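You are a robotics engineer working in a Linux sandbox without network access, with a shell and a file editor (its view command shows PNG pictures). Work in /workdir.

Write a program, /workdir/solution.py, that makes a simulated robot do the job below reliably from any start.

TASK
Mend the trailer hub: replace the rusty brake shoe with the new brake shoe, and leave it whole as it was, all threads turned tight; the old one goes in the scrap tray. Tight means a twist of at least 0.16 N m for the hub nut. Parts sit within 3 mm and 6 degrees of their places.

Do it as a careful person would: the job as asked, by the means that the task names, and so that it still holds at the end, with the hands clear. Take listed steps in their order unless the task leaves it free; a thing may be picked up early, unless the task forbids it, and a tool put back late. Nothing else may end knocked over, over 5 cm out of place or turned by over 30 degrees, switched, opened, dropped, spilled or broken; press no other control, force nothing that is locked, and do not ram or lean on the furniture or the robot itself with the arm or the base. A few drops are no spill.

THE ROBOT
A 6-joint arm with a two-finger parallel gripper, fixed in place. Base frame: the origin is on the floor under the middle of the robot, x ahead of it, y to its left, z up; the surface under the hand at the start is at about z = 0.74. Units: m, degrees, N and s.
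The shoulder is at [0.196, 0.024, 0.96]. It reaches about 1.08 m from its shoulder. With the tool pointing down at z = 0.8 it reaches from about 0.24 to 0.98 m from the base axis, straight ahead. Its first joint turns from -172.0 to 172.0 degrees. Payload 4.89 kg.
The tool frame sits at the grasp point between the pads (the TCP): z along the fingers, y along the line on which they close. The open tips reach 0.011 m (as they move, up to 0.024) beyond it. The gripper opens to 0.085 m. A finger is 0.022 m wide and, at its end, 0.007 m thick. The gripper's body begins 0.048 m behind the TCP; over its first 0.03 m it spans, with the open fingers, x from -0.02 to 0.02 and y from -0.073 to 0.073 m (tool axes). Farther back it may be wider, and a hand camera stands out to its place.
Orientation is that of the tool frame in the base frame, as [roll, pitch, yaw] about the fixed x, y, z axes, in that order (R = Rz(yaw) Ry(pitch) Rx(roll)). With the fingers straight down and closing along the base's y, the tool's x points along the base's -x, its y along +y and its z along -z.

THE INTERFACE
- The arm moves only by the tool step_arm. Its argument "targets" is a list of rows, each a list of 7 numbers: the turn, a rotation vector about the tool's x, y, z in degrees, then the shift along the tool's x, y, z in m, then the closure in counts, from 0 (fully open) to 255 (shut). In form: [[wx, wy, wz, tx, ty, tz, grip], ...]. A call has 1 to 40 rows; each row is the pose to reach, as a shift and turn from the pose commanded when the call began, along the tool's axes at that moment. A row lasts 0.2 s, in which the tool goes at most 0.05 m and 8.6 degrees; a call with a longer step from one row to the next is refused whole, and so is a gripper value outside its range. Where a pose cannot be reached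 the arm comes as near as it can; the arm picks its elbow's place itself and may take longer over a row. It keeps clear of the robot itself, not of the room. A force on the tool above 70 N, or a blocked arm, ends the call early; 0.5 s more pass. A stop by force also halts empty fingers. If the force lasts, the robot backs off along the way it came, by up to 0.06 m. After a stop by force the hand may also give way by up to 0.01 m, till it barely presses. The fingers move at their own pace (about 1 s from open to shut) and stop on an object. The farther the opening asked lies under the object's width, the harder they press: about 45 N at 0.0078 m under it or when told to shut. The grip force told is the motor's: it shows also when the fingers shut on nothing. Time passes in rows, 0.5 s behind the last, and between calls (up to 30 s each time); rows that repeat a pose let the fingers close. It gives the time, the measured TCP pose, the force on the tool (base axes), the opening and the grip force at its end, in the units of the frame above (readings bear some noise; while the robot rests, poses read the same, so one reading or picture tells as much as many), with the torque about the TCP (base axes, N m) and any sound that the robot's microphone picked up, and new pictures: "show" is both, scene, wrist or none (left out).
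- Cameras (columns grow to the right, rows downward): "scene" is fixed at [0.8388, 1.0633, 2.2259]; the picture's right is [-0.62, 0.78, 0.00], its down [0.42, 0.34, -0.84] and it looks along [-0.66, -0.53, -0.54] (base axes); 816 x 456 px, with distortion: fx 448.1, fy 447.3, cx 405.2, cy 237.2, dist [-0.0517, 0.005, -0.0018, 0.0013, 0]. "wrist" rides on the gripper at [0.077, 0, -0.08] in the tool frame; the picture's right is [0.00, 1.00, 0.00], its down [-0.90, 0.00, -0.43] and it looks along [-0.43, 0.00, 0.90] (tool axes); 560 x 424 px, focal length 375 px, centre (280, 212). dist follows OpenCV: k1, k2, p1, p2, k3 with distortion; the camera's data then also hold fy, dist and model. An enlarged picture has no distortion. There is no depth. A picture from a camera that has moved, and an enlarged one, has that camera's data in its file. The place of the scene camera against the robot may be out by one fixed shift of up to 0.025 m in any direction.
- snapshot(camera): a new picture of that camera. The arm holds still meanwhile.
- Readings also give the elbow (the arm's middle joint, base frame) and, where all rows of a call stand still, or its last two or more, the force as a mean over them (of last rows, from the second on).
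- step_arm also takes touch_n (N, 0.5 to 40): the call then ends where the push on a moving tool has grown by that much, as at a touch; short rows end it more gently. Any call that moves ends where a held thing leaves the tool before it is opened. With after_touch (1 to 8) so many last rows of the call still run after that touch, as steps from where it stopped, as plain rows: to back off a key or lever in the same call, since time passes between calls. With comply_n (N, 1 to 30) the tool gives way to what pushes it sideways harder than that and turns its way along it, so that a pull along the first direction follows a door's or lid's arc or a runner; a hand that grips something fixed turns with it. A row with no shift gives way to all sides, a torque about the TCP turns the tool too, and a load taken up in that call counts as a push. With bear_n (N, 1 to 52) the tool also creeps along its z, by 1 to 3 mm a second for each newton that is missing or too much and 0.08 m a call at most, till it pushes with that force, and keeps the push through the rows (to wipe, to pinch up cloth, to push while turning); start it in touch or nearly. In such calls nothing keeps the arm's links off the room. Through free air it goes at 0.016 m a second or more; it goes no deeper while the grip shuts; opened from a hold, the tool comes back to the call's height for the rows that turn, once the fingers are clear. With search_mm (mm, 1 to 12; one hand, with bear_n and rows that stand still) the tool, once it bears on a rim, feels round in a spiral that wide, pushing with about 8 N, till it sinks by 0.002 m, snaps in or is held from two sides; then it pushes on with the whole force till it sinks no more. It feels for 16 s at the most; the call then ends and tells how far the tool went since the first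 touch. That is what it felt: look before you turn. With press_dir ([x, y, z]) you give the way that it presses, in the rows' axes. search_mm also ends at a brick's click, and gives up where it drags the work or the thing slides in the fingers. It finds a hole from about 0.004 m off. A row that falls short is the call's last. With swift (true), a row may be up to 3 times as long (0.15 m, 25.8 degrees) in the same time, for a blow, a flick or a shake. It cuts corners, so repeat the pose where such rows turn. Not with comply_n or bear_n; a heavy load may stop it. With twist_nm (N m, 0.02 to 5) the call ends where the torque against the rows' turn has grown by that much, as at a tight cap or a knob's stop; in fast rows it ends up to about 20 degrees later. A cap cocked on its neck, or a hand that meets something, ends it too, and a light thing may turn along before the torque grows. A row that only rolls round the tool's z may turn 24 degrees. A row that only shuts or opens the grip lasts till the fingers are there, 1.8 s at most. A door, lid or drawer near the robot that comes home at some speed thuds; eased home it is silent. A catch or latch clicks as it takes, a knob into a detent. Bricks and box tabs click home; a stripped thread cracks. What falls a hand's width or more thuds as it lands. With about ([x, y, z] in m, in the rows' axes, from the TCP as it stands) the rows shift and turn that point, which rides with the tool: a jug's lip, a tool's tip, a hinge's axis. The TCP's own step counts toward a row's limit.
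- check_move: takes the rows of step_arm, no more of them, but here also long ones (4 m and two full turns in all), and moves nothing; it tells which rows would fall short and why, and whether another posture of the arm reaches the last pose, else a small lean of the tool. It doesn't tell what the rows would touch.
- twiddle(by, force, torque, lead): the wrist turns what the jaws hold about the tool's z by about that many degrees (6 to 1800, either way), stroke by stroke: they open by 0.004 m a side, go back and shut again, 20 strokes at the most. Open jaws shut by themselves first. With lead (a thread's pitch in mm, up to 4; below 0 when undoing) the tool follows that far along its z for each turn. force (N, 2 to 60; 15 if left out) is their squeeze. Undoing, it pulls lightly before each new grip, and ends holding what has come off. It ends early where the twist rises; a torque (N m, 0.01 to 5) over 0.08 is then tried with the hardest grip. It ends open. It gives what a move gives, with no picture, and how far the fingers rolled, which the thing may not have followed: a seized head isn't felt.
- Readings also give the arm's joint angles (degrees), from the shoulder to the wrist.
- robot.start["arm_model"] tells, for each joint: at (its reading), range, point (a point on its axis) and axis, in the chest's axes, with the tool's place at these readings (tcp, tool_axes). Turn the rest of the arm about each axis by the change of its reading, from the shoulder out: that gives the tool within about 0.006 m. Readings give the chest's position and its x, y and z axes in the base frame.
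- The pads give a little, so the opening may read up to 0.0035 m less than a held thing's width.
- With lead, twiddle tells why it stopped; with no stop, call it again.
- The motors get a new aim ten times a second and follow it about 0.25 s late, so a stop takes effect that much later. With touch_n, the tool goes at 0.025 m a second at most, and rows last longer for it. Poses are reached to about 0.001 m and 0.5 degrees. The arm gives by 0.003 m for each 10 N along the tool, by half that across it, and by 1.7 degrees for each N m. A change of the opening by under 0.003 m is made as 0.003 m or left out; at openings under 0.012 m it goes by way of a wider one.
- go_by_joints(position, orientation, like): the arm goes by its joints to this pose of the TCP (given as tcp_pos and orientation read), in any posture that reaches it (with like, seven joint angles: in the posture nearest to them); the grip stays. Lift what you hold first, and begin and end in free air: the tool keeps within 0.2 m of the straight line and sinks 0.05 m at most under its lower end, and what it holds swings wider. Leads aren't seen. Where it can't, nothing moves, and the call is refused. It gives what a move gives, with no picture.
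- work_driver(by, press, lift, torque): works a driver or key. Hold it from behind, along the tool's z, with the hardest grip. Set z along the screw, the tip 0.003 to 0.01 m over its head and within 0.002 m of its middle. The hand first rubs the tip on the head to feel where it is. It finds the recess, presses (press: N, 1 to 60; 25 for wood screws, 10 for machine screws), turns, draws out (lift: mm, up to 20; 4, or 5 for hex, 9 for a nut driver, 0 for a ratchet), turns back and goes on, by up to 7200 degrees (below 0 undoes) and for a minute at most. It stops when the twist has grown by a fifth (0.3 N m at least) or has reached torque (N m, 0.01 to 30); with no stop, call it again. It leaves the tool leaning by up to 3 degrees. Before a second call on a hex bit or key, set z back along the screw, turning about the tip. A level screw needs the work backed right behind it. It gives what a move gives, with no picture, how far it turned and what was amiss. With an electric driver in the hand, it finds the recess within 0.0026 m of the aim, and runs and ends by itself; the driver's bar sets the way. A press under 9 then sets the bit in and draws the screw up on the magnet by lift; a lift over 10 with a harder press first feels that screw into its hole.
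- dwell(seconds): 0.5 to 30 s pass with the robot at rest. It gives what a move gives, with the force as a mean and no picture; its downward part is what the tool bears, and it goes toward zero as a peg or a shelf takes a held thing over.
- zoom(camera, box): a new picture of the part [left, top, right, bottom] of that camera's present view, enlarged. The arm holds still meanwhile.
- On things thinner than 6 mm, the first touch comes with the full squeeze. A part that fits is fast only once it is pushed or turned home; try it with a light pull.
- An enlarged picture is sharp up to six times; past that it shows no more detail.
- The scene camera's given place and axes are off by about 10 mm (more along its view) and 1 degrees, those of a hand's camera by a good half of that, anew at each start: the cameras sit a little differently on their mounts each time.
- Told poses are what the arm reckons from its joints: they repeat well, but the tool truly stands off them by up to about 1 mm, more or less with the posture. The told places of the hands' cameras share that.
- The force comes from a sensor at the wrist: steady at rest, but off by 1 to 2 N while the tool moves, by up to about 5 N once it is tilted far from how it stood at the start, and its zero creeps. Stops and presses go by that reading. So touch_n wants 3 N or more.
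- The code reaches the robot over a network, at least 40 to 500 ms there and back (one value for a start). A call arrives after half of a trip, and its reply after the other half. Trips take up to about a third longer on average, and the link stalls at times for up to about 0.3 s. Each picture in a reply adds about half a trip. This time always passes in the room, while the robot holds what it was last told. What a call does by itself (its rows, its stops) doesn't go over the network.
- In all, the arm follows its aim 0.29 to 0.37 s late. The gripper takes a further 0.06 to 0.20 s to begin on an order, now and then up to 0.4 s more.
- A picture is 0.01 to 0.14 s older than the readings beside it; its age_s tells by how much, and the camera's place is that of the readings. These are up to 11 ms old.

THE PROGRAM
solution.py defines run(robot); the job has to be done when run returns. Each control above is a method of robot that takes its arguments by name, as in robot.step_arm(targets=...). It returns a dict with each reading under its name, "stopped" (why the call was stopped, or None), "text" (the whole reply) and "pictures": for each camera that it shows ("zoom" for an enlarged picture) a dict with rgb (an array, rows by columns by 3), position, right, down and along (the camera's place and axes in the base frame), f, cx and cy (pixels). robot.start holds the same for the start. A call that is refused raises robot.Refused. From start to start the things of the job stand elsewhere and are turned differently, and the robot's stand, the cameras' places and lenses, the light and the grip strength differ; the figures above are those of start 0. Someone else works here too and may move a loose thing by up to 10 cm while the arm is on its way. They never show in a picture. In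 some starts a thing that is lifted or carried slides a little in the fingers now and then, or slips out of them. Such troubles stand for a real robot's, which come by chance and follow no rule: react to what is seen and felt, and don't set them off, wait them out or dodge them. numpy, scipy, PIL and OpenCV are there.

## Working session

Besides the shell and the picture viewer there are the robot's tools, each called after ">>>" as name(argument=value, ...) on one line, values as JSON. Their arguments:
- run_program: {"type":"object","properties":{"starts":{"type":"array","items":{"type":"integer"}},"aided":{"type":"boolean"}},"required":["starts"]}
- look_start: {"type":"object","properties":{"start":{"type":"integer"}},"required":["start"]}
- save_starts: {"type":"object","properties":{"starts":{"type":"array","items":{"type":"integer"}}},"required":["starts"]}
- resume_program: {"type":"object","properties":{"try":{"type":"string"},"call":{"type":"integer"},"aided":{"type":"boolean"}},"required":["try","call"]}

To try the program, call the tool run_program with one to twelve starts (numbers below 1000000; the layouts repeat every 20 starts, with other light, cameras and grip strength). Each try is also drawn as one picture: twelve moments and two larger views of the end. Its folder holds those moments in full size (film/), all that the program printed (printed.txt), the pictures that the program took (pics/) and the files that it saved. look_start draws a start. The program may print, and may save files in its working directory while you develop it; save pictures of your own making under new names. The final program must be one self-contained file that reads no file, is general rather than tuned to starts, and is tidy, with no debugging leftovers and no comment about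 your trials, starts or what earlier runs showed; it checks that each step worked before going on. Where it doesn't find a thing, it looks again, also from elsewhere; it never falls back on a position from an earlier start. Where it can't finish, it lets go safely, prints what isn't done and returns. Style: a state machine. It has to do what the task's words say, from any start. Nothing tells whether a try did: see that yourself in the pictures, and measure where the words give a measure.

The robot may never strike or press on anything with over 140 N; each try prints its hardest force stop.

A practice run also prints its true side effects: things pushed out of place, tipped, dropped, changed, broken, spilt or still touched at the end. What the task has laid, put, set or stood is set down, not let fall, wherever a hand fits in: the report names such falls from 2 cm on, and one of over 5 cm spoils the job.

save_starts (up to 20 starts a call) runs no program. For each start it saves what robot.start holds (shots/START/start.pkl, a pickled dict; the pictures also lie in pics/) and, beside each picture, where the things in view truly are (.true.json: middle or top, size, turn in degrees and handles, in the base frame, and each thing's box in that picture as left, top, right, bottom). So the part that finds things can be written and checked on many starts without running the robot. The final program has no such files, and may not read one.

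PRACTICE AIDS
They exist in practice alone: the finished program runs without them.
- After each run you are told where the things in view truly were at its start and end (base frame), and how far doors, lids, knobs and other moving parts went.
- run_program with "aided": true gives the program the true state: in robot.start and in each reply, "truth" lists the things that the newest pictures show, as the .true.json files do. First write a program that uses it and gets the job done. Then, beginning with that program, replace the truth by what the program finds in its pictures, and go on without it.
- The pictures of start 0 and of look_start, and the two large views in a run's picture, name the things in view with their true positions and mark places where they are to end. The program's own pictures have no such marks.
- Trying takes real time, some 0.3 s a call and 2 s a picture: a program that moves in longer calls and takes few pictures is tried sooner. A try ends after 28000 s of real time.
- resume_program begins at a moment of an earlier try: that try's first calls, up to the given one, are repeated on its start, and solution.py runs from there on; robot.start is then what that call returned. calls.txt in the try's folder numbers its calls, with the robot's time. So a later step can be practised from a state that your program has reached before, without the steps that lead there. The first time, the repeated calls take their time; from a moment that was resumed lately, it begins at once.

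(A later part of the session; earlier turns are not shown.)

```bash
cd /workdir; ls; wc -l src/*.py; cat mk.sh; cat src/a_base.py
```

```text
arm.py
arm_dbg.py
ck.py
ck.sh
collect.py
crop.py
dev.py
drop1.py
e0.py
e1.py
e2.py
e3.py
e4.py
e5.py
e6.py
e7.py
e8.py
e9.py
ed.py
flip1.py
full.py
h0.py
h1.py
h2.py
h3.py
h4.py
h5.py
h6.py
h7.py
lg.py
lg.sh
lib.py
m.png
m0.png
mk.sh
mock.py
mock2.py
mont.py
mounts.pkl
o1.txt
o2.txt
ortho.py
pics
pk.py
res.py
runs
sheet.png
sheet.py
sheet2.png
sheet2.py
shoe1.py
shots
solution.py
src
src_032
src_035
src_037
src_041
start0
t1.py
t10.py
t2.py
t3.py
t4.py
t5.py
t6.py
t7.py
t8.py
t9.py
u0.py
u1.py
u2.py
u3.py
w1.py
w2.py
w3.py
w4.py
w5.py
w6.py
w7.py
x1.py
x2.py
x3.py
x4.py
  113 src/a_base.py
  243 src/b_vision.py
  397 src/c_parts.py
  192 src/d_arm.py
  194 src/e_bench.py
  567 src/f_job.py
 1706 total
#!/bin/bash
cat src/*.py > full.py
if [ "$1" = final ]; then cp full.py solution.py; else cat full.py dev.py $@ > solution.py; fi
python -c "import solution"
"""Replaces the rusty brake shoe of a trailer hub and puts the hub together again.

The wrist camera finds every part by fitting its outline to the pictures. A state
machine takes the parts in turn, and looks at each again after it has moved it.
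"""
from dataclasses import dataclass, replace
from enum import Enum, auto
from itertools import chain, islice, product

import cv2
import numpy as np
from scipy.optimize import least_squares
from scipy.spatial.transform import Rotation

UP = np.array([0.0, 0.0, 1.0])
LEVEL = np.eye(3)


class Trouble(Exception):
    """A step did not work; the part has to be looked at again."""


class GiveUp(Exception):
    """The job cannot be finished."""


# ---------------------------------------------------------------- geometry

def wrap(angle, period=360.0):
    return (angle + period / 2) % period - period / 2


def polar(radius, angle, z=0.0):
    return np.array([radius * np.cos(np.radians(angle)), radius * np.sin(np.radians(angle)), z])


def heading(vector):
    return float(np.degrees(np.arctan2(vector[1], vector[0])))


def span(a, b):
    """Level distance between points."""
    return np.linalg.norm((np.asarray(a) - b)[..., :2], axis=-1)


def at_height(point, z):
    return np.array([point[0], point[1], z])


def turn(axis, angle):
    return Rotation.from_euler(axis, angle, degrees=True).as_matrix()


def down(yaw, lean=0.0, roll=0.0):
    """Fingers down, the camera on the side of yaw; lean swings the fingertips to that side, roll across it."""
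    return turn("z", yaw) @ turn("x", 180 + roll) @ turn("y", lean)


def astride(line):
    """Fingers that close along a line, as nearly down as that allows."""
    fingers = line * line[2] - UP
    fingers /= np.linalg.norm(fingers)
    return np.column_stack([np.cross(line, fingers), line, fingers])


def yaw_of(axes):
    """The side on which the camera stands, for these tool axes."""
    return heading(axes[:, 1]) + 90


@dataclass
class Pose:
    """Where a thing is; match is the share of its outline that the pictures bear out, and score how strongly."""
    centre: np.ndarray
    axes: np.ndarray
    match: float = 0.0
    score: float = 0.0

    @property
    def merit(self):
        return self.match * self.score

    @property
    def yaw(self):
        return heading(self.axes[:, 0])

    @property
    def tilt(self):
        return float(np.degrees(np.arccos(np.clip(self.axes[2, 2], -1, 1))))

    def point(self, local):
        return self.centre + np.asarray(local) @ self.axes.T

    def local(self, point):
        return (point - self.centre) @ self.axes

    def carry(self, local):
        return Pose(self.point(local.centre), self.axes @ local.axes)

    def relate(self, pose):
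        return Pose(self.local(pose.centre), self.axes.T @ pose.axes)

    def shifted(self, shift):
        return Pose(self.centre + shift, self.axes)

    def is_near(self, pose):
        """Whether two poses differ by little but their height."""
        return span(self.centre, pose.centre) < 0.008 and Rotation.from_matrix(self.axes.T @ pose.axes).magnitude() < 0.15


def upright(centre, yaw=0.0):
    return Pose(np.array(centre, float), turn("z", yaw))
```

```bash
cd /workdir; cat src/b_vision.py
```

```text
# ---------------------------------------------------------------- pictures

HUES = {"red": (0, 16), "rust": (15, 10), "warm": (30, 36), "gold": (47, 18), "green": (131, 35), "blue": (219, 25)}


class View:
    """A picture and its camera; mount corrects the camera's told place and axes."""

    def __init__(self, picture, mount=np.zeros(6)):
        self.picture = picture
        self.focal = np.array([picture["f"], picture.get("fy", picture["f"])])
        self.middle = np.array([picture["cx"], picture["cy"]]) - 0.5
        self.maps = {}
        self.remount(mount)

    def remount(self, mount):
        told = np.array([self.picture[name] for name in ("right", "down", "along")]).T
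        self.position = self.picture["position"] + told @ mount[:3]
        self.axes = told @ Rotation.from_rotvec(mount[3:]).as_matrix()

    def project(self, points):
        seen = (points - self.position.astype(points.dtype)) @ self.axes.astype(points.dtype)
        return seen[..., :2] / np.maximum(seen[..., 2:], 0.01) * self.focal.astype("f4") + self.middle.astype("f4")

    def rays(self, pixels):
        """The lines of sight through pixels, scaled to a fall of one metre."""
        rays = np.c_[(pixels - self.middle) / self.focal, np.ones(len(pixels))] @ self.axes.T
        return rays / np.maximum(-rays[:, 2:], 1e-3)

    def map(self, colour):
        """How much of a colour each pixel has; "light" is plain brightness."""
        if not self.maps:
            rgb = cv2.GaussianBlur(self.picture["rgb"].astype("f4") / 255, (0, 0), 0.6)
            most, least = rgb.max(2), rgb.min(2)
            greys = rgb[(most - least < 0.3 * most) & (most > 0.15) & (most < 0.9)]
            if len(greys) > 1000:
                rgb /= np.median(greys / greys.mean(1, keepdims=True), axis=0)
            self.maps = {"light": rgb.mean(2), "chroma": rgb.max(2) - rgb.min(2),
                         "hue": cv2.cvtColor(rgb, cv2.COLOR_RGB2HSV)[..., 0]}
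        if colour not in self.maps:
            self.maps[colour] = self.derive(colour)
        return self.maps[colour]

    def derive(self, colour):
        light = self.map("light")
        if colour == "dark":
            return 0.5 * np.clip(1 - light / np.median(light), 0, 1)
        if colour == "speckle":
            corners = np.sqrt(np.maximum(cv2.cornerMinEigenVal(light, 7), 0))
            return cv2.medianBlur(np.uint8(np.minimum(900 * corners, 100)), 15) / np.float32(255)
        if colour == "brass":
            return 2 * self.map("gold") + light
        if colour == "copper":
            return np.clip(10 * self.map("warm") - 0.5, 0, 1) * light
        hue, width = HUES[colour]
        return self.maps["chroma"] * np.clip(1.5 - 1.5 * abs(wrap(self.maps["hue"] - hue)) / width, 0, 1)

    def sample(self, colour, points):
        """The colour's amount at a table of points; NaN outside the picture."""
        pixels = np.ascontiguousarray(self.project(points), "f4")
        return cv2.remap(self.map(colour), pixels, None, cv2.INTER_LINEAR, borderValue=np.nan)


# An outline is a table of edge samples: the point, the way in which the colour
# falls off, the normals of the two faces that meet there, and whether it shows
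# only as a silhouette.

def edges(points, outward, face, other=None, silhouette=False):
    columns = np.broadcast_arrays(points, outward, face, face if other is None else other)
    return np.c_[np.hstack(columns), np.full(len(points), silhouette)].astype("f4")


def spokes(count, first=0.0, last=360.0):
    return np.array([polar(1, first + (last - first) * (k + 0.5) / count) for k in range(count)])


def ring(radius, z, count, arc=(0, 360), hole=False, centre=0):
    """A circle on a face that looks up."""
    way = spokes(count, *arc)
    return edges(way * radius + z * UP + centre, -way if hole else way, UP)


def hexagon(across, z, silhouette=False):
    """The upper edges of a six-sided prism, with a flat towards x."""
    points = np.array([[across / 2, y, z] for y in np.linspace(-0.245, 0.245, 6) * across])
    side = edges(points, [0.7, 0, 0.7], UP, [1, 0, 0], True) if silhouette else edges(points, [1, 0, 0], UP)
    return np.vstack([moved(side, turn("z", angle)) for angle in range(0, 360, 60)])


def cylinder(radius, length, count, levels, ends=True):
    """The silhouette of a cylinder about z."""
    way = spokes(count)
    before, after = way @ turn("z", 180 / count), way @ turn("z", -180 / count)
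    parts = [edges(way * radius + z * UP, way, before, after, True)
             for z in (np.arange(levels) + 0.5) / levels * length - length / 2]
    for end in (UP, -UP) if ends else ():
        parts.append(edges(way * radius + end * length / 2, (way + end) / np.sqrt(2), end, way, True))
    return np.vstack(parts)


def moved(outline, axes, shift=0):
    result = outline.copy()
    result[:, :12] = (outline[:, :12].reshape(-1, 3) @ axes.T).reshape(-1, 12)
    result[:, :3] += shift
    return result


def both_faces(*outlines):
    top = np.vstack(outlines)
    return np.vstack([top, moved(top, turn("x", 180))])


@dataclass
class Look:
    """How a thing shows in a picture."""
    colour: str
    outline: np.ndarray
    anchor: tuple = (0, 0, 0)   # the middle of a spot that gives it away
    blob: float = 0.012         # the size of that spot
    grain: float = 0.002        # the size of its least feature
    draws: int = 12             # poses to try at each spot


def rate(view, look, centres, axes, probe):
    """Score and match of an outline at many poses, by the fall of colour across its edges."""
    outline, centres, axes = look.outline, np.asarray(centres, "f4"), np.asarray(axes, "f4")
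    rays = np.einsum("...j,...jk->...k", view.position.astype("f4") - centres, axes)
    first, second = (rays @ outline[:, k:k + 3].T > (outline[:, :3] * outline[:, k:k + 3]).sum(1) for k in (6, 9))
    live = np.where(outline[:, 12] > 0, first ^ second, first & second)
    used = live.any(0)
    if not used.any():
        return np.zeros(len(centres)), np.zeros(len(centres))
    live, outline = live[:, used], outline[used]
    inner, outer = (view.sample(look.colour, centres[:, None] + points @ axes.swapaxes(-1, -2))
                    for points in (outline[:, :3] + side * outline[:, 3:6] for side in (-probe, probe)))
    fall = np.nan_to_num(inner - outer) * live
    count = np.maximum(live.sum(1), 1)
    return (fall / np.sqrt(abs(fall) + 0.03)).sum(1) / count, (fall > 0.035).sum(1) / count


def fit(views, look, pose, shift=0.002, rise=0.0, spin=0.0, tilt=0.0, rounds=16):
    """Refines a pose by the cross-entropy method; the spreads say what may change."""
    random = np.random.default_rng(1)
    ray = views[-1].position - pose.centre
    ways = np.array([[1, 0, 0], [0, 1, 0], ray / ray[2]])
    spread = np.r_[shift, shift, rise, np.radians([tilt, tilt, spin])]
    fine = 1.1 * np.linalg.norm(ray) / views[-1].focal[0]

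    def judge(steps, probe):
        steps = steps * spread
        centres = pose.centre + steps[:, :3] @ ways
        axes = Rotation.from_rotvec(steps[:, 3:]).as_matrix() @ pose.axes
        score, match = np.mean([rate(view, look, centres, axes, probe) for view in views], axis=0)
        return centres, axes, match, score

    mean, cover = np.zeros(6), np.eye(6)
    for probe in np.geomspace(max(fine, min(shift, 0.0015)), fine, rounds):
        steps = mean + random.standard_normal((160, 6)) @ np.linalg.cholesky(cover).T
        steps[0] = mean
        best = steps[np.argsort(0.002 * (steps ** 2).sum(1) - judge(steps, float(probe))[3])[:20]]
        cover = 0.3 * cover + 0.7 * (best - mean).T @ (best - mean) / len(best) + 1e-6 * np.eye(6)
        mean = best.mean(0)
    return Pose(*(value[0] for value in judge(mean[None], float(fine))))


def triangulate(views, look, pose, source):
    """Slides a pose along its line of sight in the source view, to where all the views bear it out best."""
    ray = source.position - pose.centre
    centres = pose.centre + np.outer(np.linspace(-0.04, 0.04, 41), ray / ray[2])
    scores = sum(rate(view, look, centres, pose.axes, look.grain)[0] for view in views)
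    return Pose(centres[scores.argmax()], pose.axes)


def bright_rays(view, look, level):
    """Lines of sight to the spots that stand out in a colour, the strongest first."""
    scale = view.focal[0] * -view.axes[2, 2] / (view.position[2] - level)
    amount, stride = view.map(look.colour), max(1, round(look.grain * scale))
    blobs = np.subtract(*(cv2.GaussianBlur(amount, (0, 0), k * look.blob * scale) for k in (1, 2.5)))[::stride, ::stride]
    order = np.argsort(-blobs, axis=None)[:20000]
    order = order[blobs.flat[order] > 0.003]
    return view.rays(np.column_stack(np.unravel_index(order, blobs.shape)[::-1]) * stride)


def search(view, part, levels, possible):
    """The likeliest poses of a part in a picture, lying or leaning on one of the levels.

    Many poses are drawn at random; the best of each neighbourhood are bred for some rounds.
    """
    random, poses = np.random.default_rng(2), []

    def turned(axes, spread):
        return Rotation.from_rotvec(random.standard_normal((len(axes), 3)) * spread, degrees=True).as_matrix() @ axes

    def judge(look, anchors, axes):
        return np.concatenate([rate(view, look, anchors[k:k + 4000] - axes[k:k + 4000] @ look.anchor,
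                                    axes[k:k + 4000], 0.7 * look.grain)[0] for k in range(0, len(axes), 4000)])

    for rank, (rest, height) in enumerate(part.rests):
        look, drawn = part.look_at(rest), []
        rays = bright_rays(view, look, levels[0])
        for level in levels:
            fall = view.position[2] - level - height
            usable = rays[possible(view.position + rays * (fall - rest[2] @ look.anchor), level)][:2000]
            count = look.draws * len(usable) // (3 if rank else 1)
            if count:
                axes = Rotation.from_rotvec(np.outer(random.uniform(0, 2 * np.pi, count), UP)).as_matrix() @ rest
                axes = turned(axes, np.outer(random.choice([0, 1, 1], count), [part.leaning, part.leaning, 0]))
                falls = fall + part.depth(rest) - part.depth(axes) - axes[:, 2] @ look.anchor
                anchors = view.position + usable[(random.random(count) ** 2 * len(usable)).astype(int)] * falls[:, None]
                drawn.append((anchors, axes, judge(look, anchors, axes)))
        if not drawn:
            continue
        anchors, axes, scores = map(np.concatenate, zip(*drawn))
        step = min(np.degrees(look.grain / part.radius), 8)
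        for size, families in zip(np.linspace(1.5, 0.5, 9), (120, 120, 90, 60, 45, 30, 20, 15, 10)):
            order = np.argsort(-scores)[:3000]
            order = order[np.sort(np.unique(np.round(anchors[order] / (3 * look.grain)), axis=0, return_index=True)[1])]
            anchors, axes = (np.repeat(values[order[:families]], 40, axis=0) for values in (anchors, axes))
            sizes = np.where(np.arange(len(axes)) % 40, size, 0)[:, None]
            steps, sight = random.standard_normal(anchors.shape) * sizes, view.position - anchors
            anchors += steps * [0.5, 0.5, 0] * look.grain + steps[:, 2:] * sight / sight[:, 2:] * 0.03 * part.radius
            axes = turned(axes, sizes * step)
            scores = judge(look, anchors, axes)
            best = scores.reshape(-1, 40).argmax(1) + np.arange(0, len(axes), 40)
            anchors, axes, scores = anchors[best], axes[best], scores[best]
        poses += [fit([view], look, Pose(anchors[k] - axes[k] @ look.anchor, axes[k]), look.grain / 2, 0.03 * part.radius, 2, 2)
                  for k in np.argsort(-scores)[:3]]
    return sorted(poses, key=lambda pose: -pose.merit)


def calibrate(sightings, guess):
    """The camera's mount and a fixed thing's pose, from (view, point on the thing, pixel)."""
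    def misses(values):
        pose = upright([*values[6:8], guess.centre[2]], values[8])
        for view in {view for view, _, _ in sightings}:
            view.remount(values[:6])
        return np.r_[np.ravel([view.project(pose.point(point)) - pixel for view, point, pixel in sightings]),
                     values[:3] / 0.05, values[3:6] / 0.05]

    found = least_squares(misses, np.r_[np.zeros(6), guess.centre[:2], guess.yaw], loss="soft_l1", f_scale=0.3,
                          x_scale=[0.001] * 3 + [0.005] * 3 + [0.001, 0.001, 1]).x
    return found[:6], upright([*found[6:8], guess.centre[2]], found[8]), float(np.sqrt(np.mean(misses(found) ** 2)))
```

```bash
cd /workdir; cat src/c_parts.py; cat src/d_arm.py
```

```text
# ---------------------------------------------------------------- parts

FULL_OPENING = 0.0853
BOLT_HOLES = spokes(4) * 0.05
ON_SIDE = turn("y", 90)
TILTS = [(lean, 0) for lean in (0, *range(-22, -5, 4), *range(6, 67, 6))]   # lean and roll of the hand


def circles(*rings, arc=(0, 360)):
    """Points on circles about z, each given by its radius and height."""
    return np.array([polar(radius, angle, z) for radius, z in rings for angle in np.linspace(*arc, 25)])


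def tip_reach(opening):
    """How far the fingertips stand beyond the TCP at this opening."""
    return 0.024 - 0.935 * (0.05715 - np.sqrt(0.05715 ** 2 - (opening / 2 - 0.005) ** 2))


@dataclass
class Grasp:
    tool: Pose
    width: float
    opening: float
    cost: float = 0.0
    fits: bool = True       # the part can be put on its seat from this grasp

    def leaned(self, lean, ground):
        """The same grasp with the hand swung, and moved so that the fingers' lower corners clear the ground."""
        axes = self.tool.axes @ turn("y", lean)
        tips, slope = self.tool.point(tip_reach(self.width) * UP), abs(axes[2, 0])
        lift = max(0, ground + 0.0015 + 0.011 * slope - tips[2])
        slide = np.clip((lift - 0.0025) / slope, 0, 0.007) * np.sign(lean) * axes[:, 0]
        return pinch(tips + at_height(slide, lift), axes, self.width, self.opening, self.cost + abs(lean) / 10, False)


def pinch(point, axes, width, opening, cost=0.0, fits=True):
    """The grasp whose fingertips close on a point."""
    return Grasp(Pose(point - axes[:, 2] * tip_reach(width), axes), width, opening, cost, fits)


class Part:
    """A round part, with z along its axis. Subclasses hold the measures of each kind."""
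    name = look = side_look = None
    kin = None              # parts of one kin can be mistaken for each other
    home = (0, 0, 0)        # its seat, in the brake's frame
    spot = (0, 0)           # where it waits on the pan, in the hub's frame
    radius = foot = top = 0.0
    hull = None             # points that span it
    width = opening = 0.0   # of the jaws, holding it and on their way in
    squeeze = FULL_OPENING  # how far under its width the jaws are sent
    tip = 0.0               # height of the fingertips over its centre
    waist = 0.0             # where along its axis it is held when it lies on its side
    bulge = 0.0             # by how much it may then be wider
    ahead = 0.0             # how far it sits in front of the TCP
    entry = 0.0             # height over its seat at which it meets its pin
    proud = 0.003           # height over its seat at which it may be let go
    play = 0.002            # how far off its seat it may seem in a picture
    least_match = 0.5       # how much of it must show there
    press = 0.0             # opening of the fingertips that press it home
    clicks = False          # it is heard to go home
    sways = False           # it may hang askew in the jaws
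    sided = False           # its outline tells which face is up
    spin = 0.0              # how far it may seem turned on its seat
    period = 0              # the turn after which it looks the same; 0 if round
    lies = [LEVEL]          # the ways in which it can lie
    tilts = TILTS           # those of the hand that may right it
    leaning = 15            # the spread of its tilt, where it leans on something
    middle = nose = np.zeros(3)     # its middle, and the point to aim with

    def __init__(self):
        self.pose = self.seat = None
        self.hand = self.gaze = self.side = None    # the hand's yaw: at the seat, to look at the seat, where it is now
        self.up = None      # about where its upper face looks, once it has been found upside down
        self.sure = self.seated = self.fast = False     # its pose is no mere guess; it is on its seat; it is home

    def mount(self, frame, facing, gaze):
        """Puts it on its seat in this frame."""
        self.pose = self.seat = upright(frame.point(self.home), frame.yaw)
        self.hand, self.gaze, self.side = gaze if self.ahead else facing, gaze, gaze
        self.sure = self.seated = self.fast = True
        return self

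    def off_seat(self, pose):
        return span(pose.point(self.nose), self.seat.point(self.nose))

    def sits(self, pose):
        """Whether a pose lies over its seat."""
        return self.off_seat(pose) < self.play and (self.period < 180 or abs(wrap(pose.yaw - self.seat.yaw, self.period)) < 4)

    def slant(self, axes):
        """By how many degrees it is off upright."""
        tilt = Pose(np.zeros(3), axes).tilt
        return tilt if self.sided or self.up is not None else min(tilt, 180 - tilt)

    def face_up(self, pose):
        """The same pose with z on its upper face, where the outline leaves that open."""
        if self.sided or pose.axes[:, 2] @ (UP if self.up is None else self.up) >= 0:
            return pose
        return Pose(pose.centre, pose.axes @ turn("x", 180), pose.match, pose.score)

    def depth(self, axes):
        """How far it reaches below its centre."""
        return -(axes[..., 2, :] @ self.hull.T).min(-1)

    def righting(self, hold):
        """The tilts of the hand with the slant that each leaves it at, the best first."""
        slants = [(tilt, self.slant(down(0, *tilt) @ hold.axes)) for tilt in self.tilts]
        return sorted(slants, key=lambda pair: pair[1] + 0.1 * np.hypot(*pair[0]))

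    @property
    def rests(self):
        """Axes and height of the ways in which it can lie."""
        return [(axes, self.depth(axes)) for axes in self.lies]

    def posts_at(self, pose):
        """Its body as discs: x, y, z of the top, and radius."""
        hull = pose.point(self.hull)
        return np.array([[*pose.centre[:2], hull[:, 2].max(), span(hull, pose.centre).max()]])

    def look_at(self, axes):
        return self.look if self.side_look is None or abs(axes[2, 2]) > 0.6 else self.side_look

    def look_held(self, hold):
        return self.look

    def anchor(self, pose):
        return pose.point(self.look_at(pose.axes).anchor)

    def note_face(self, view, pose):
        """Notes whether it lies upside down, if a picture can tell."""

    def find_seat(self, view):
        """Corrects its seat from a picture, if the seat can shift."""

    def fit(self, views, pose, *spreads, **options):
        return fit(views, self.look_at(pose.axes), pose, *spreads, **options)

    def grasps(self, pose):
        axis = pose.axes[:, 2]
        if abs(axis[2]) < 0.7:
            return [pinch(pose.point(self.waist * UP) - 0.004 * UP, down(heading(axis) + half),
                          self.width + self.bulge, 2 * self.radius + 0.014, fits=False) for half in (0, 180)]
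        first = pose.yaw + 90 if self.period else self.hand
        return [pinch(pose.centre + self.tip * UP - polar(self.ahead, yaw), down(yaw), self.width, self.opening,
                      8 * abs(polar(1, yaw + 90) @ axis), self.slant(pose.axes) < 5)
                for yaw in first + np.arange(0, 360, self.period or 15)]


class Shaped(Part):
    """A part that takes more than one disc to describe."""
    posts = None

    def posts_at(self, pose):
        radii = self.posts[:, 3]
        return np.c_[pose.point(self.posts[:, :3]) + np.outer(radii * np.sin(np.radians(pose.tilt)), UP), radii]


class DustCap(Part):
    name = "dust cap"
    home, spot = (0, 0, 0.1245), (-0.245, 0.115)
    radius, foot, top = 0.032, 0.0235, 0.0235
    width, opening, tip, waist = 0.05, 0.07, 0.005, 0.012
    entry, proud, press, clicks, sided = 0.042, 0.004, 0.02, True, True
    hull, lies = circles((0.025, 0.0235), (0.032, -0.0025), (0.032, -0.0235)), [LEVEL, ON_SIDE, turn("y", 106)]
    look = Look("light", np.vstack([ring(0.0237, 0.023, 40)] + [
        edges(spokes(24) * radius - 0.0015 * UP, way * spokes(24), UP, spokes(24)) for radius, way in ((0.0311, 1), (0.0246, -1))
    ]), 0.023 * UP, blob=0.02, grain=0.003, draws=30)
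    side_look = replace(look, outline=np.vstack([
        edges(spokes(48) * radius + z * UP, way * UP, spokes(48, 30, 390), spokes(48, -30, 330))
        for radius, z, way in ((0.0318, -0.0232, -1), (0.0318, -0.003, 1), (0.0248, 0.022, 1))]))


class Nut(Part):
    name, kin = "hub nut", "brass"
    home, spot = (0, 0, 0.132), (-0.033, 0.142)
    radius, foot, top, period = 0.0175, 0.008, 0.008, 60
    width, opening, tip, bulge = 0.03, 0.046, -0.005, 0.0023
    entry, proud, spin, least_match = 0.019, 0.009, 20, 0.75
    pitch, torque = 0.0015, 0.35
    hull, lies = circles((0.0173, 0.008), (0.0173, -0.008), arc=(30, 390))[np.arange(50) % 25 % 4 == 0], [LEVEL, ON_SIDE]
    look = Look("brass", both_faces(hexagon(0.03, 0.008), ring(0.0104, 0.008, 24, hole=True)), 0.008 * UP, draws=30)
    side_look = Look("brass", np.vstack([both_faces(hexagon(0.03, 0.008, True)), cylinder(0.0172, 0.016, 6, 6, False)]), draws=30)


class Washer(Part):
    name = "thrust washer"
    home, spot = (0, 0, 0.121), (0.033, 0.142)
    radius, foot, top = 0.019, 0.003, 0.003
    width, opening, tip = 0.038, 0.052, -0.002
    entry, hull = 0.025, circles((0.019, 0.003), (0.019, -0.003))
    look = Look("copper", both_faces(ring(0.0185, 0.003, 32), ring(0.0106, 0.003, 24, hole=True)))


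class Bearing(Part):
    name = "small bearing"
    home, spot = (0, 0, 0.1105), (-0.16, 0.138)
    radius, foot, top = 0.0235, 0.0075, 0.0075
    width, opening, tip = 0.047, 0.06, -0.0005
    entry, proud, press = 0.04, 0.005, 0.029
    hull, lies = circles((0.0235, 0.0075), (0.0235, -0.0075)), [LEVEL, ON_SIDE]
    look = Look("blue", both_faces(ring(0.0198, 0.0065, 32), ring(0.0169, 0.0065, 32, hole=True)),
                0.0065 * UP, grain=0.0015, draws=30)


class Drum(Shaped):
    """Its centre lies in the face that has the bolt holes."""
    name = "brake drum"
    home, spot = (0, 0, 0.0825), (-0.26, -0.045)
    radius, foot, top, period = 0.086, 0.0505, 0.0265, 90
    width, opening, tip = 0.066, FULL_OPENING, 0.0005
    entry, proud, play, spin, sided = 0.115, 0.004, 0.0025, 2, True
    hull = circles((0.086, 0), (0.086, -0.0505))
    posts = np.array([[0, 0, 0, 0.086], [0, 0, 0.0265, 0.034]])
    look = Look("light", np.vstack([ring(0.0639, 0, 48)] + [ring(0.0056, 0, 8, hole=True, centre=at) for at in BOLT_HOLES]),
                (0.05, 0, 0), blob=0.015, grain=0.004, draws=60)

    def grasps(self, pose):
        return [pinch(pose.point(self.tip * UP), pose.axes @ down(yaw), self.width, self.opening)
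                for yaw in range(0, 360, 90)]


class Hub(Part):
    """The hub as a whole: the drum's bright face with the dust cap over it."""
    radius, hull, leaning = Drum.radius, circles((Drum.radius, -Drum.home[2])), 0
    look = Look("light", np.vstack([ring(0.0639, 0, 48), ring(0.0237, 0.065, 24)]), 0.065 * UP, blob=0.015, grain=0.004)


class SteadyCap(Part):
    name, kin = "steady cap", "cap"
    home, spot = (0.06, 0, 0.067), (-0.147, 0.06)
    radius, foot, top = 0.008, 0.005, 0.005
    width, opening, tip, ahead = 0.016, 0.03, -0.0035, 0.003
    entry, proud, press, clicks = 0.01, 0.008, 0.008, True
    hull, lies = circles((0.008, 0.005), (0.008, -0.005)), [LEVEL, ON_SIDE]
    look = Look("green", np.vstack([cylinder(0.0079, 0.0098, 24, 2), both_faces(ring(0.0027, 0.005, 6, hole=True))]), blob=0.005)

    def note_face(self, view, pose):
        """Its hole is countersunk on the underside, which shows as a shaded ring."""
        if abs(pose.axes[2, 2]) > 0.96:
            rings = pose.centre + self.top * UP + [spokes(24) * radius for radius in (0.0032, 0.0055)]
            inner, outer = np.median(view.sample("light", rings), axis=1)
            self.up = -UP if inner < 0.72 * outer else None


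class SteadySpring(Part):
    name, kin = "steady spring", "brass"
    home, spot = (0.06, 0, 0.0545), (-0.133, 0.015)
    radius, foot, top = 0.0063, 0.0065, 0.0065
    width, opening, tip, ahead = 0.0125, 0.021, -0.0035, 0.003
    entry, play, squeeze = 0.024, 0.003, 0.0045
    hull, lies = circles((0.0063, 0.0065), (0.0063, -0.0065)), [LEVEL, ON_SIDE]
    look = Look("gold", cylinder(0.0053, 0.0119, 24, 3), blob=0.005, grain=0.0015)


class ReturnSpring(Shaped):
    """A coil along x, with a wire at each end that hooks down into a shoe."""
    name, kin = "return spring", "spring"
    radius, foot, top, girth, period = 0.045, 0.0165, 0.0055, 0.0055, 180
    width, opening, tip, squeeze = 0.046, 0.056, -0.002, 0.008
    entry, proud, play, spin, sways, sided = 0.011, 0.004, 0.004, 1.5, True, True
    nose = -0.015 * UP
    hull = np.vstack([circles((girth, 0.023), (girth, -0.023)) @ ON_SIDE.T, [[x, 0, -0.0165] for x in (-0.044, 0.044)]])
    rests = [(turn("x", roll), height) for roll, height in ((0, girth), (22, 0.0155), (72, girth), (112, girth), (155, girth))]
    posts = np.array([[x, 0, 0.0055, 0.006] for x in np.linspace(-0.018, 0.018, 5)]
                     + [[side * x, 0, -0.0035, 0.003] for side in (-1, 1) for x in (0.028, 0.035, 0.042)])
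    look = Look("red", np.vstack([moved(cylinder(0.0049, 0.043, 12, 8), ON_SIDE)] + [piece for side in (-1, 1) for piece in (
        moved(cylinder(0.001, 0.018, 8, 4, ends=False), ON_SIDE, [side * 0.0325, 0, -0.0045]),
        moved(cylinder(0.001, 0.012, 8, 4, ends=False), LEVEL, [side * 0.0433, 0, -0.0105]),
        edges(np.array([[side * 0.0433, 0, -0.0165]] * 2), -UP, [0, 1, 0], [0, -1, 0], True))]), blob=0.006, draws=60)

    def __init__(self, side):
        super().__init__()
        self.home, self.spot = (0, side * 0.0413, 0.0535), (-side * 0.077, 0.077)

    def look_held(self, hold):
        """The hooks, which stand out beside the fingers."""
        return Look("red", self.look.outline[abs(self.look.outline[:, 0]) > 0.033])

    def find_seat(self, view):
        """Between the holes in the shoes, which look dark, or bright where they catch the light."""
        holes = []
        for guess in (upright(self.seat.point([x, 0, -0.0055])) for x in (-0.0435, 0.0435)):
            found = max((fit([view], Look("light", ring(0.003, 0, 16, hole=dark)), guess) for dark in (True, False)),
                        key=lambda pose: pose.score)
            holes.append(found.centre if found.match > 0.6 else guess.centre)
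        self.seat = upright(np.mean(holes, axis=0) + 0.0055 * UP, heading(holes[1] - holes[0]))

    def grasps(self, pose):
        """By the ends of the coil, over the wires; else across the coil or by a hook, to get it into the open."""
        grasps = [pinch(pose.centre - 0.003 * UP, down(pose.yaw + half), 2 * self.girth, 0.022, 2, False) for half in (0, 180)]
        for way, lean in product((-1, 1), range(-30, 31, 10)):
            axes = astride(way * pose.axes[:, 0]) @ turn("y", lean)
            tip = max(self.tip, 0.0045 * pose.axes[:, 2] @ axes[:, 2] + 0.0022)
            if tip < 0.0035:
                grasps.append(pinch(pose.centre - tip * axes[:, 2], axes, self.width, self.opening,
                                    abs(lean) / 20, pose.tilt < 8 and not lean))
        for x, ahead, yaw in product((-0.0433, 0.0433), (-0.006, 0.006), pose.yaw + np.arange(0, 360, 45)):
            if pose.tilt > 125:
                grasps.append(pinch(pose.point([x, 0, -0.009]) + polar(ahead, yaw, -0.002), down(yaw), 0.0024, 0.015, 2.5, False))
        return grasps


ARC = spokes(30, -67, 67)


def shoe_band(radius, half, angle):
    """The borders of a shoe's rim, seen from within or without."""
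    end = np.array([polar(radius + 0.001, angle, z) for z in np.linspace(-0.015, 0.015, 10)])
    return both_faces(edges(ARC * radius + half * UP, UP, UP, -UP, True), edges(end, polar(1, angle), UP, -UP, True))


def shoe_ends(radii, angle, z):
    return np.vstack([edges(np.array([polar(radius, side * angle, z) for radius in radii]),
                            polar(1, side * (angle + 90)), UP) for side in (-1, 1)])


class Shoe(Shaped):
    """Its centre is that of its arc, and x points to the hole for the steady pin."""
    name, kin = "new brake shoe", "shoe"
    home, spot = (0, 0, 0.0465), (0.23, 0.04)
    radius, foot, top, period = 0.078, 0.0165, 0.0165, 360
    width, opening, tip = 0.0067, 0.018, 0.004
    entry, proud, play, spin, sways = 0.033, 0.005, 0.004, 1, True
    hull = circles((0.078, 0.0165), (0.078, -0.0165), (0.05, 0), arc=(-69, 69))
    lies, tilts = [LEVEL, ON_SIDE, turn("y", -65)], TILTS + [(0, -44), (0, 44)]
    middle, nose = np.array([[0.0485, 0, 0], [0.06, 0, 0]])
    sides = (20, 32, 13, -20, 56, -56)  # where along the rim to hold it, the best first
    posts = np.array([[*polar(0.0745, angle, z), 0.005] for angle in range(-66, 67, 6) for z in (-0.0165, 0.0165)]
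                     + [[*polar(0.061, angle, 0.0015), 0.011] for angle in range(-60, 61, 12)])
    look = Look("light", both_faces(ring(0.0737, 0.0165, 40, (-67, 67), hole=True),
                                    shoe_ends(np.linspace(0.0745, 0.0772, 4), 68.2, 0.0165),
                                    edges(ARC * 0.078 + 0.0165 * UP, ARC, UP, -ARC)), (0.076, 0, 0.0165), blob=0.002, draws=150)
    side_look = Look("dark", shoe_band(0.0725, 0.0165, 70), (0.0725, 0, 0), blob=0.01, grain=0.003, draws=90)
    lining_look = Look("speckle", shoe_band(0.078, 0.0175, 68), (0.078, 0, 0), blob=0.01, grain=0.004, draws=120)

    def look_at(self, axes):
        """Its face if it lies flat, else its lining or its hollow side, whichever is up."""
        if abs(axes[2, 2]) > 0.7:
            return self.look
        return self.lining_look if axes[2, 0] > 0 else self.side_look

    def look_held(self, hold):
        """The lining and the holes in front of the fingers; the backing plate shines through the holes."""
        way = spokes(12)
        holes = [edges(polar(0.06, angle) + 0.0032 * way + 0.0015 * face, way, face, -way, True)
                 for angle in (-43.5, 0, 43.5) for face in (UP, -UP)]
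        outline = np.vstack([ring(0.0737, 0.0165, 40, (-50, 50), hole=True), *holes])
        return Look("light", outline[hold.point(outline[:, :3])[:, 0] > 0.015])

    def grasps(self, pose):
        """Through the rim; where it stands on edge, across the rim's width, at a place that is off the ground."""
        if abs(pose.axes[2, 2]) < 0.7:
            ground = pose.centre[2] - self.depth(pose.axes)
            places = [(angle, pose.point(polar(0.0745, angle)) - 0.007 * UP) for angle in range(-54, 55, 9)]
            return [pinch(place, astride(way * pose.axes[:, 2]), 2 * self.foot, 0.047, abs(angle) / 30, False)
                    for (angle, place), way in product(places, (-1, 1)) if place[2] > ground + 0.013]
        grasps = []
        for (rank, side), way in product(enumerate(self.sides), (-1, 1)):
            yaw = way * (side - 90)
            usual = abs(wrap(self.seat.yaw + yaw - self.hand)) < 90
            grasps.append(pinch(pose.point(polar(0.0742, way * side, self.tip)), pose.axes @ down(yaw), self.width,
                                self.opening, 0.4 * rank + 2 * (not usual), usual and 0 < side < 40))
        return grasps


class RustyShoe(Shoe):
    name = "rusty brake shoe"
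    sides = (-20, -32, 20, -56, 56)
    look = Look("rust", both_faces(ring(0.0737, 0.0165, 30, (-70, 70)), ring(0.05, 0.0015, 24, (-70, 70), hole=True),
                                   shoe_ends(np.linspace(0.052, 0.068, 5), 70, 0.0015)),
                (0.061, 0, 0.0015), blob=0.01, grain=0.003, draws=150)
    side_look = replace(Shoe.side_look, colour="rust", draws=150)


def box_outline(half, count):
    """The silhouette of a box's upper and lower edges."""
    return both_faces(*(edges(way * half @ way * way + np.outer(np.linspace(-0.8, 0.8, count), np.cross(UP, way) * half)
                              + half[2] * UP, way, UP, way, True) for way in spokes(4, -45, 315)))


class Tray(Shaped):
    name = "scrap tray"
    half = np.array([0.065, 0.095, 0.015])
    radius, foot, top, period = 0.115, 0.015, 0.015, 180
    leaning, hull = 0, half * [[1, 1, -1]]
    spot, floor = (0.3, 0.1), 0.004
    look = Look("red", box_outline(half, 12), blob=0.04, grain=0.005)
    posts = np.array([[x, y, 0.015, 0.004] if abs(x) > 0.06 or abs(y) > 0.09 else [x, y, -0.011, 0.008]
                      for x in np.linspace(-0.063, 0.063, 11) for y in np.linspace(-0.093, 0.093, 15)])


class Block(Shaped):
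    """The adjuster or the expander, between the ends of the shoes."""
    kin, home = "brass", (0, 0.061, 0.063)
    posts = np.array([[x, 0, 0, 0.009] for x in (-0.007, 0.007)])


# ---------------------------------------------------------------- the arm

GIVE = 0.0003   # metres by which the arm yields along the tool, for each newton


class Arm:
    """Moves the tool in the base frame. aim is the pose last commanded, which rows are counted from."""

    def __init__(self, robot):
        self.robot = robot
        self.now = robot.start
        self.aim = self.pose
        self.gap = FULL_OPENING
        self.least_width = None
        self.sounds = ""
        model = robot.start["arm_model"]
        self.base = np.array(model["point"][0]) + robot.start["chest position"]
        self.side_step = abs((np.array(model["tcp"]) - model["point"][0]) @ model["axis"][1])
        self.roll_limit = model["range"][6][1] - 2

    @property
    def pose(self):
        return Pose(np.array(self.now["tcp_pos"], float),
                    Rotation.from_euler("xyz", self.now["orientation"], degrees=True).as_matrix())

    @property
    def force(self):
        return np.array(self.now["force"], float)

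    @property
    def opening(self):
        return self.now["grip_width"]

    @property
    def roll(self):
        return self.now["joint angles"][6]

    @property
    def holding(self):
        return self.least_width is not None

    def posture(self, tool):
        """The angles of the first and the last joint, with the fingers down."""
        swing = heading(tool.centre - self.base) - np.degrees(np.arcsin(min(1, self.side_step / span(tool.centre, self.base))))
        return swing, wrap(swing + 180 - yaw_of(tool.axes))

    def can_roll(self, tool):
        return abs(self.posture(tool)[1]) < self.roll_limit

    def path(self, places, axes, pace):
        """Poses along a polyline. The tool turns on the level stretches, the way that the wrist's range allows."""
        line = np.vstack([self.aim.centre, *places])
        swing, roll = self.posture(Pose(line[-1], axes))
        rough = wrap(swing - self.now["joint angles"][0]) - (roll - self.roll)
        spin = rough + wrap(yaw_of(axes) - yaw_of(self.aim.axes) - rough)
        rest = Rotation.from_matrix(self.aim.axes.T @ turn("z", -spin) @ axes).as_rotvec()
        angle = abs(spin) + np.degrees(np.linalg.norm(rest))
        weights = span(line[1:], line[:-1]) + 1e-9
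        weights[1:-1] += 1e-3
        shares = np.r_[0, np.cumsum(weights)] / weights.sum()
        poses = []
        for start, end, before, after in zip(line, line[1:], shares, shares[1:]):
            count = int(np.ceil(max(np.linalg.norm(end - start) / pace, angle * (after - before) / 8, 1e-6)))
            for step in np.arange(1, count + 1) / count:
                share = before + (after - before) * step
                poses.append(Pose(start + (end - start) * step,
                                  turn("z", spin * share) @ self.aim.axes @ Rotation.from_rotvec(rest * share).as_matrix()))
        return poses

    def row(self, pose, gap):
        local = self.aim.relate(pose)
        closure = int(np.clip(round(255 * (1 - gap / FULL_OPENING)), 0, 255))
        return [*map(float, Rotation.from_matrix(local.axes).as_rotvec(degrees=True)), *map(float, local.centre), closure]

    def take(self, reply):
        self.now = reply
        self.sounds += "".join(line for line in reply["text"].split("\n") if line.startswith("heard"))

    def check_hold(self):
        if self.holding and self.opening < self.least_width:
            self.least_width = None
            raise Trouble("it has left the fingers")

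    def send(self, steps, **options):
        """Runs steps of (pose, opening); tells whether a touch ended them."""
        resumed = 0
        while steps:
            batch, start = steps[:40], self.aim
            self.take(self.robot.step_arm(targets=[self.row(*step) for step in batch], **options))
            stopped = self.now["stopped"] or ("out of reach" if "out of reach" in self.now["text"] else "")
            self.aim, self.gap = batch[-1]
            if not stopped:
                self.follow_reading()
                self.check_hold()
                steps = steps[40:]
                continue
            if "as much as was asked" in stopped:
                way = batch[-1][0].centre - batch[0][0].centre
                self.aim = self.aim.shifted((self.pose.centre - self.aim.centre) @ way / (way @ way) * way)
                self.check_hold()
                return True
            self.aim = self.pose
            self.check_hold()
            resumed += 1
            if "left the tool" not in stopped or resumed > 3:
                raise Trouble(f"the arm was stopped: {stopped}")
            lengths = [np.linalg.norm(np.divide(self.row(*step)[:6], [8] * 3 + [0.03] * 3)) for step in batch]
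            steps = steps[int(np.argmin(lengths)):]
        return False

    def follow_reading(self):
        """Keeps the aim from drifting away from the readings, while nothing bears on the tool."""
        if np.linalg.norm(self.force) < 3:
            miss = self.aim.relate(self.pose)
            twist = np.clip(Rotation.from_matrix(miss.axes).as_rotvec(), -0.01, 0.01)
            shift = miss.centre - 0.85 * np.clip(miss.centre, -0.0012, 0.0012)
            self.aim = self.aim.carry(Pose(shift, Rotation.from_rotvec(0.15 * twist).as_matrix()))

    def go(self, places, axes=None, pace=0.03, gap=None):
        """Goes through free air. A new opening is taken at the first place, or before setting out to a single one."""
        gap = self.gap if gap is None else gap
        poses = self.path(places, self.aim.axes if axes is None else axes, pace)
        if len(places) > 1:
            first = int(np.argmin([np.linalg.norm(pose.centre - places[0]) for pose in poses]))
        else:
            first, poses = 0, [self.aim] * (gap != self.gap) + poses
        self.send([(pose, self.gap if k < first else gap) for k, pose in enumerate(poses)])

    def rise(self, height, pace=0.02):
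        self.go([self.aim.centre + height * UP], pace=pace)

    def ease(self):
        """Draws in an arm that has come to its full stretch."""
        if self.now["joint angles"][3] < 15:
            self.go([self.aim.centre + polar(0.06, heading(self.base - self.aim.centre), 0.02)], pace=0.02)

    def feel(self, place, force=4.0, way=UP):
        """Lines up over place by the reading and goes down to it, against way; tells whether it met something."""
        miss = place - self.pose.centre
        depth = max(-miss @ way, 0.001)
        start = self.aim.shifted(miss - miss @ way * way)
        count = int(np.clip(np.ceil(depth / 0.004), 2, 39))
        return self.send([(start.shifted(-depth * k / count * way), self.gap) for k in range(count + 1)], touch_n=force)

    def push(self, depth):
        """Aims this much lower, slowly, and stays there."""
        poses = self.path([self.aim.centre - depth * UP], self.aim.axes, 0.0025)
        self.send([(pose, self.gap) for pose in poses + poses[-1:]])

    def close(self, width, squeeze):
        """Closes on a thing of this width, and from then on watches that it stays."""
        gap = max(0.0, width - squeeze)
        self.send([(self.aim, gap)])
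        if abs(self.opening - width) > min(0.003, 0.4 * width):
            raise Trouble("the fingers have not closed on it")
        self.least_width = max(0.8 * self.opening, gap + 0.0015)

    def release(self, gap, back):
        """Opens, and draws back along the fingers."""
        self.least_width = None
        self.send([(pose, gap) for pose in [self.aim] + self.path([self.aim.point(-back * UP)], self.aim.axes, 0.02)])

    def spin(self, angle, lift=0.0, gap=None):
        """Sets the opening and rolls the tool, anticlockwise from above."""
        count = max(1, int(np.ceil(abs(angle) / 20)))
        self.send([(Pose(self.aim.centre + lift * UP * k / count, self.aim.axes @ turn("z", -angle * k / count)),
                    self.gap if gap is None else gap) for k in range(count + 1)])

    def screw(self, pitch, torque):
        """Runs a right-hand thread down and ends open; tells whether the twist rose to the torque."""
        self.least_width = None
        for _ in range(4):
            self.take(self.robot.twiddle(by=1800, force=20, lead=1000 * pitch, torque=torque))
            self.aim, self.gap = self.pose, self.opening
            if self.now["stopped"]:
                return "rose to the torque" in self.now["stopped"]
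        return False

    def reaches(self, tool):
        """Whether the tool can come down to a pose, from higher up the more it leans."""
        height = 0.06 + 0.25 * np.hypot(*tool.axes[:2, 2])
        return self.can_roll(tool) and self.can_go([tool.centre + height * UP, tool.centre], tool.axes)

    def can_go(self, places, axes):
        poses = self.path(places, axes, 0.05)
        rows = [self.row(pose, self.gap) for pose in poses[::-int(np.ceil(len(poses) / 40))][::-1]]
        for before, row in zip(rows, rows[1:]):
            if np.linalg.norm(np.subtract(row[:3], before[:3])) > 180:      # the turn has passed half a circle
                row[:3] = map(float, np.multiply(row[:3], 1 - 360 / np.linalg.norm(row[:3])))
        return "every row is in reach" in self.robot.check_move(targets=rows)["text"]
```

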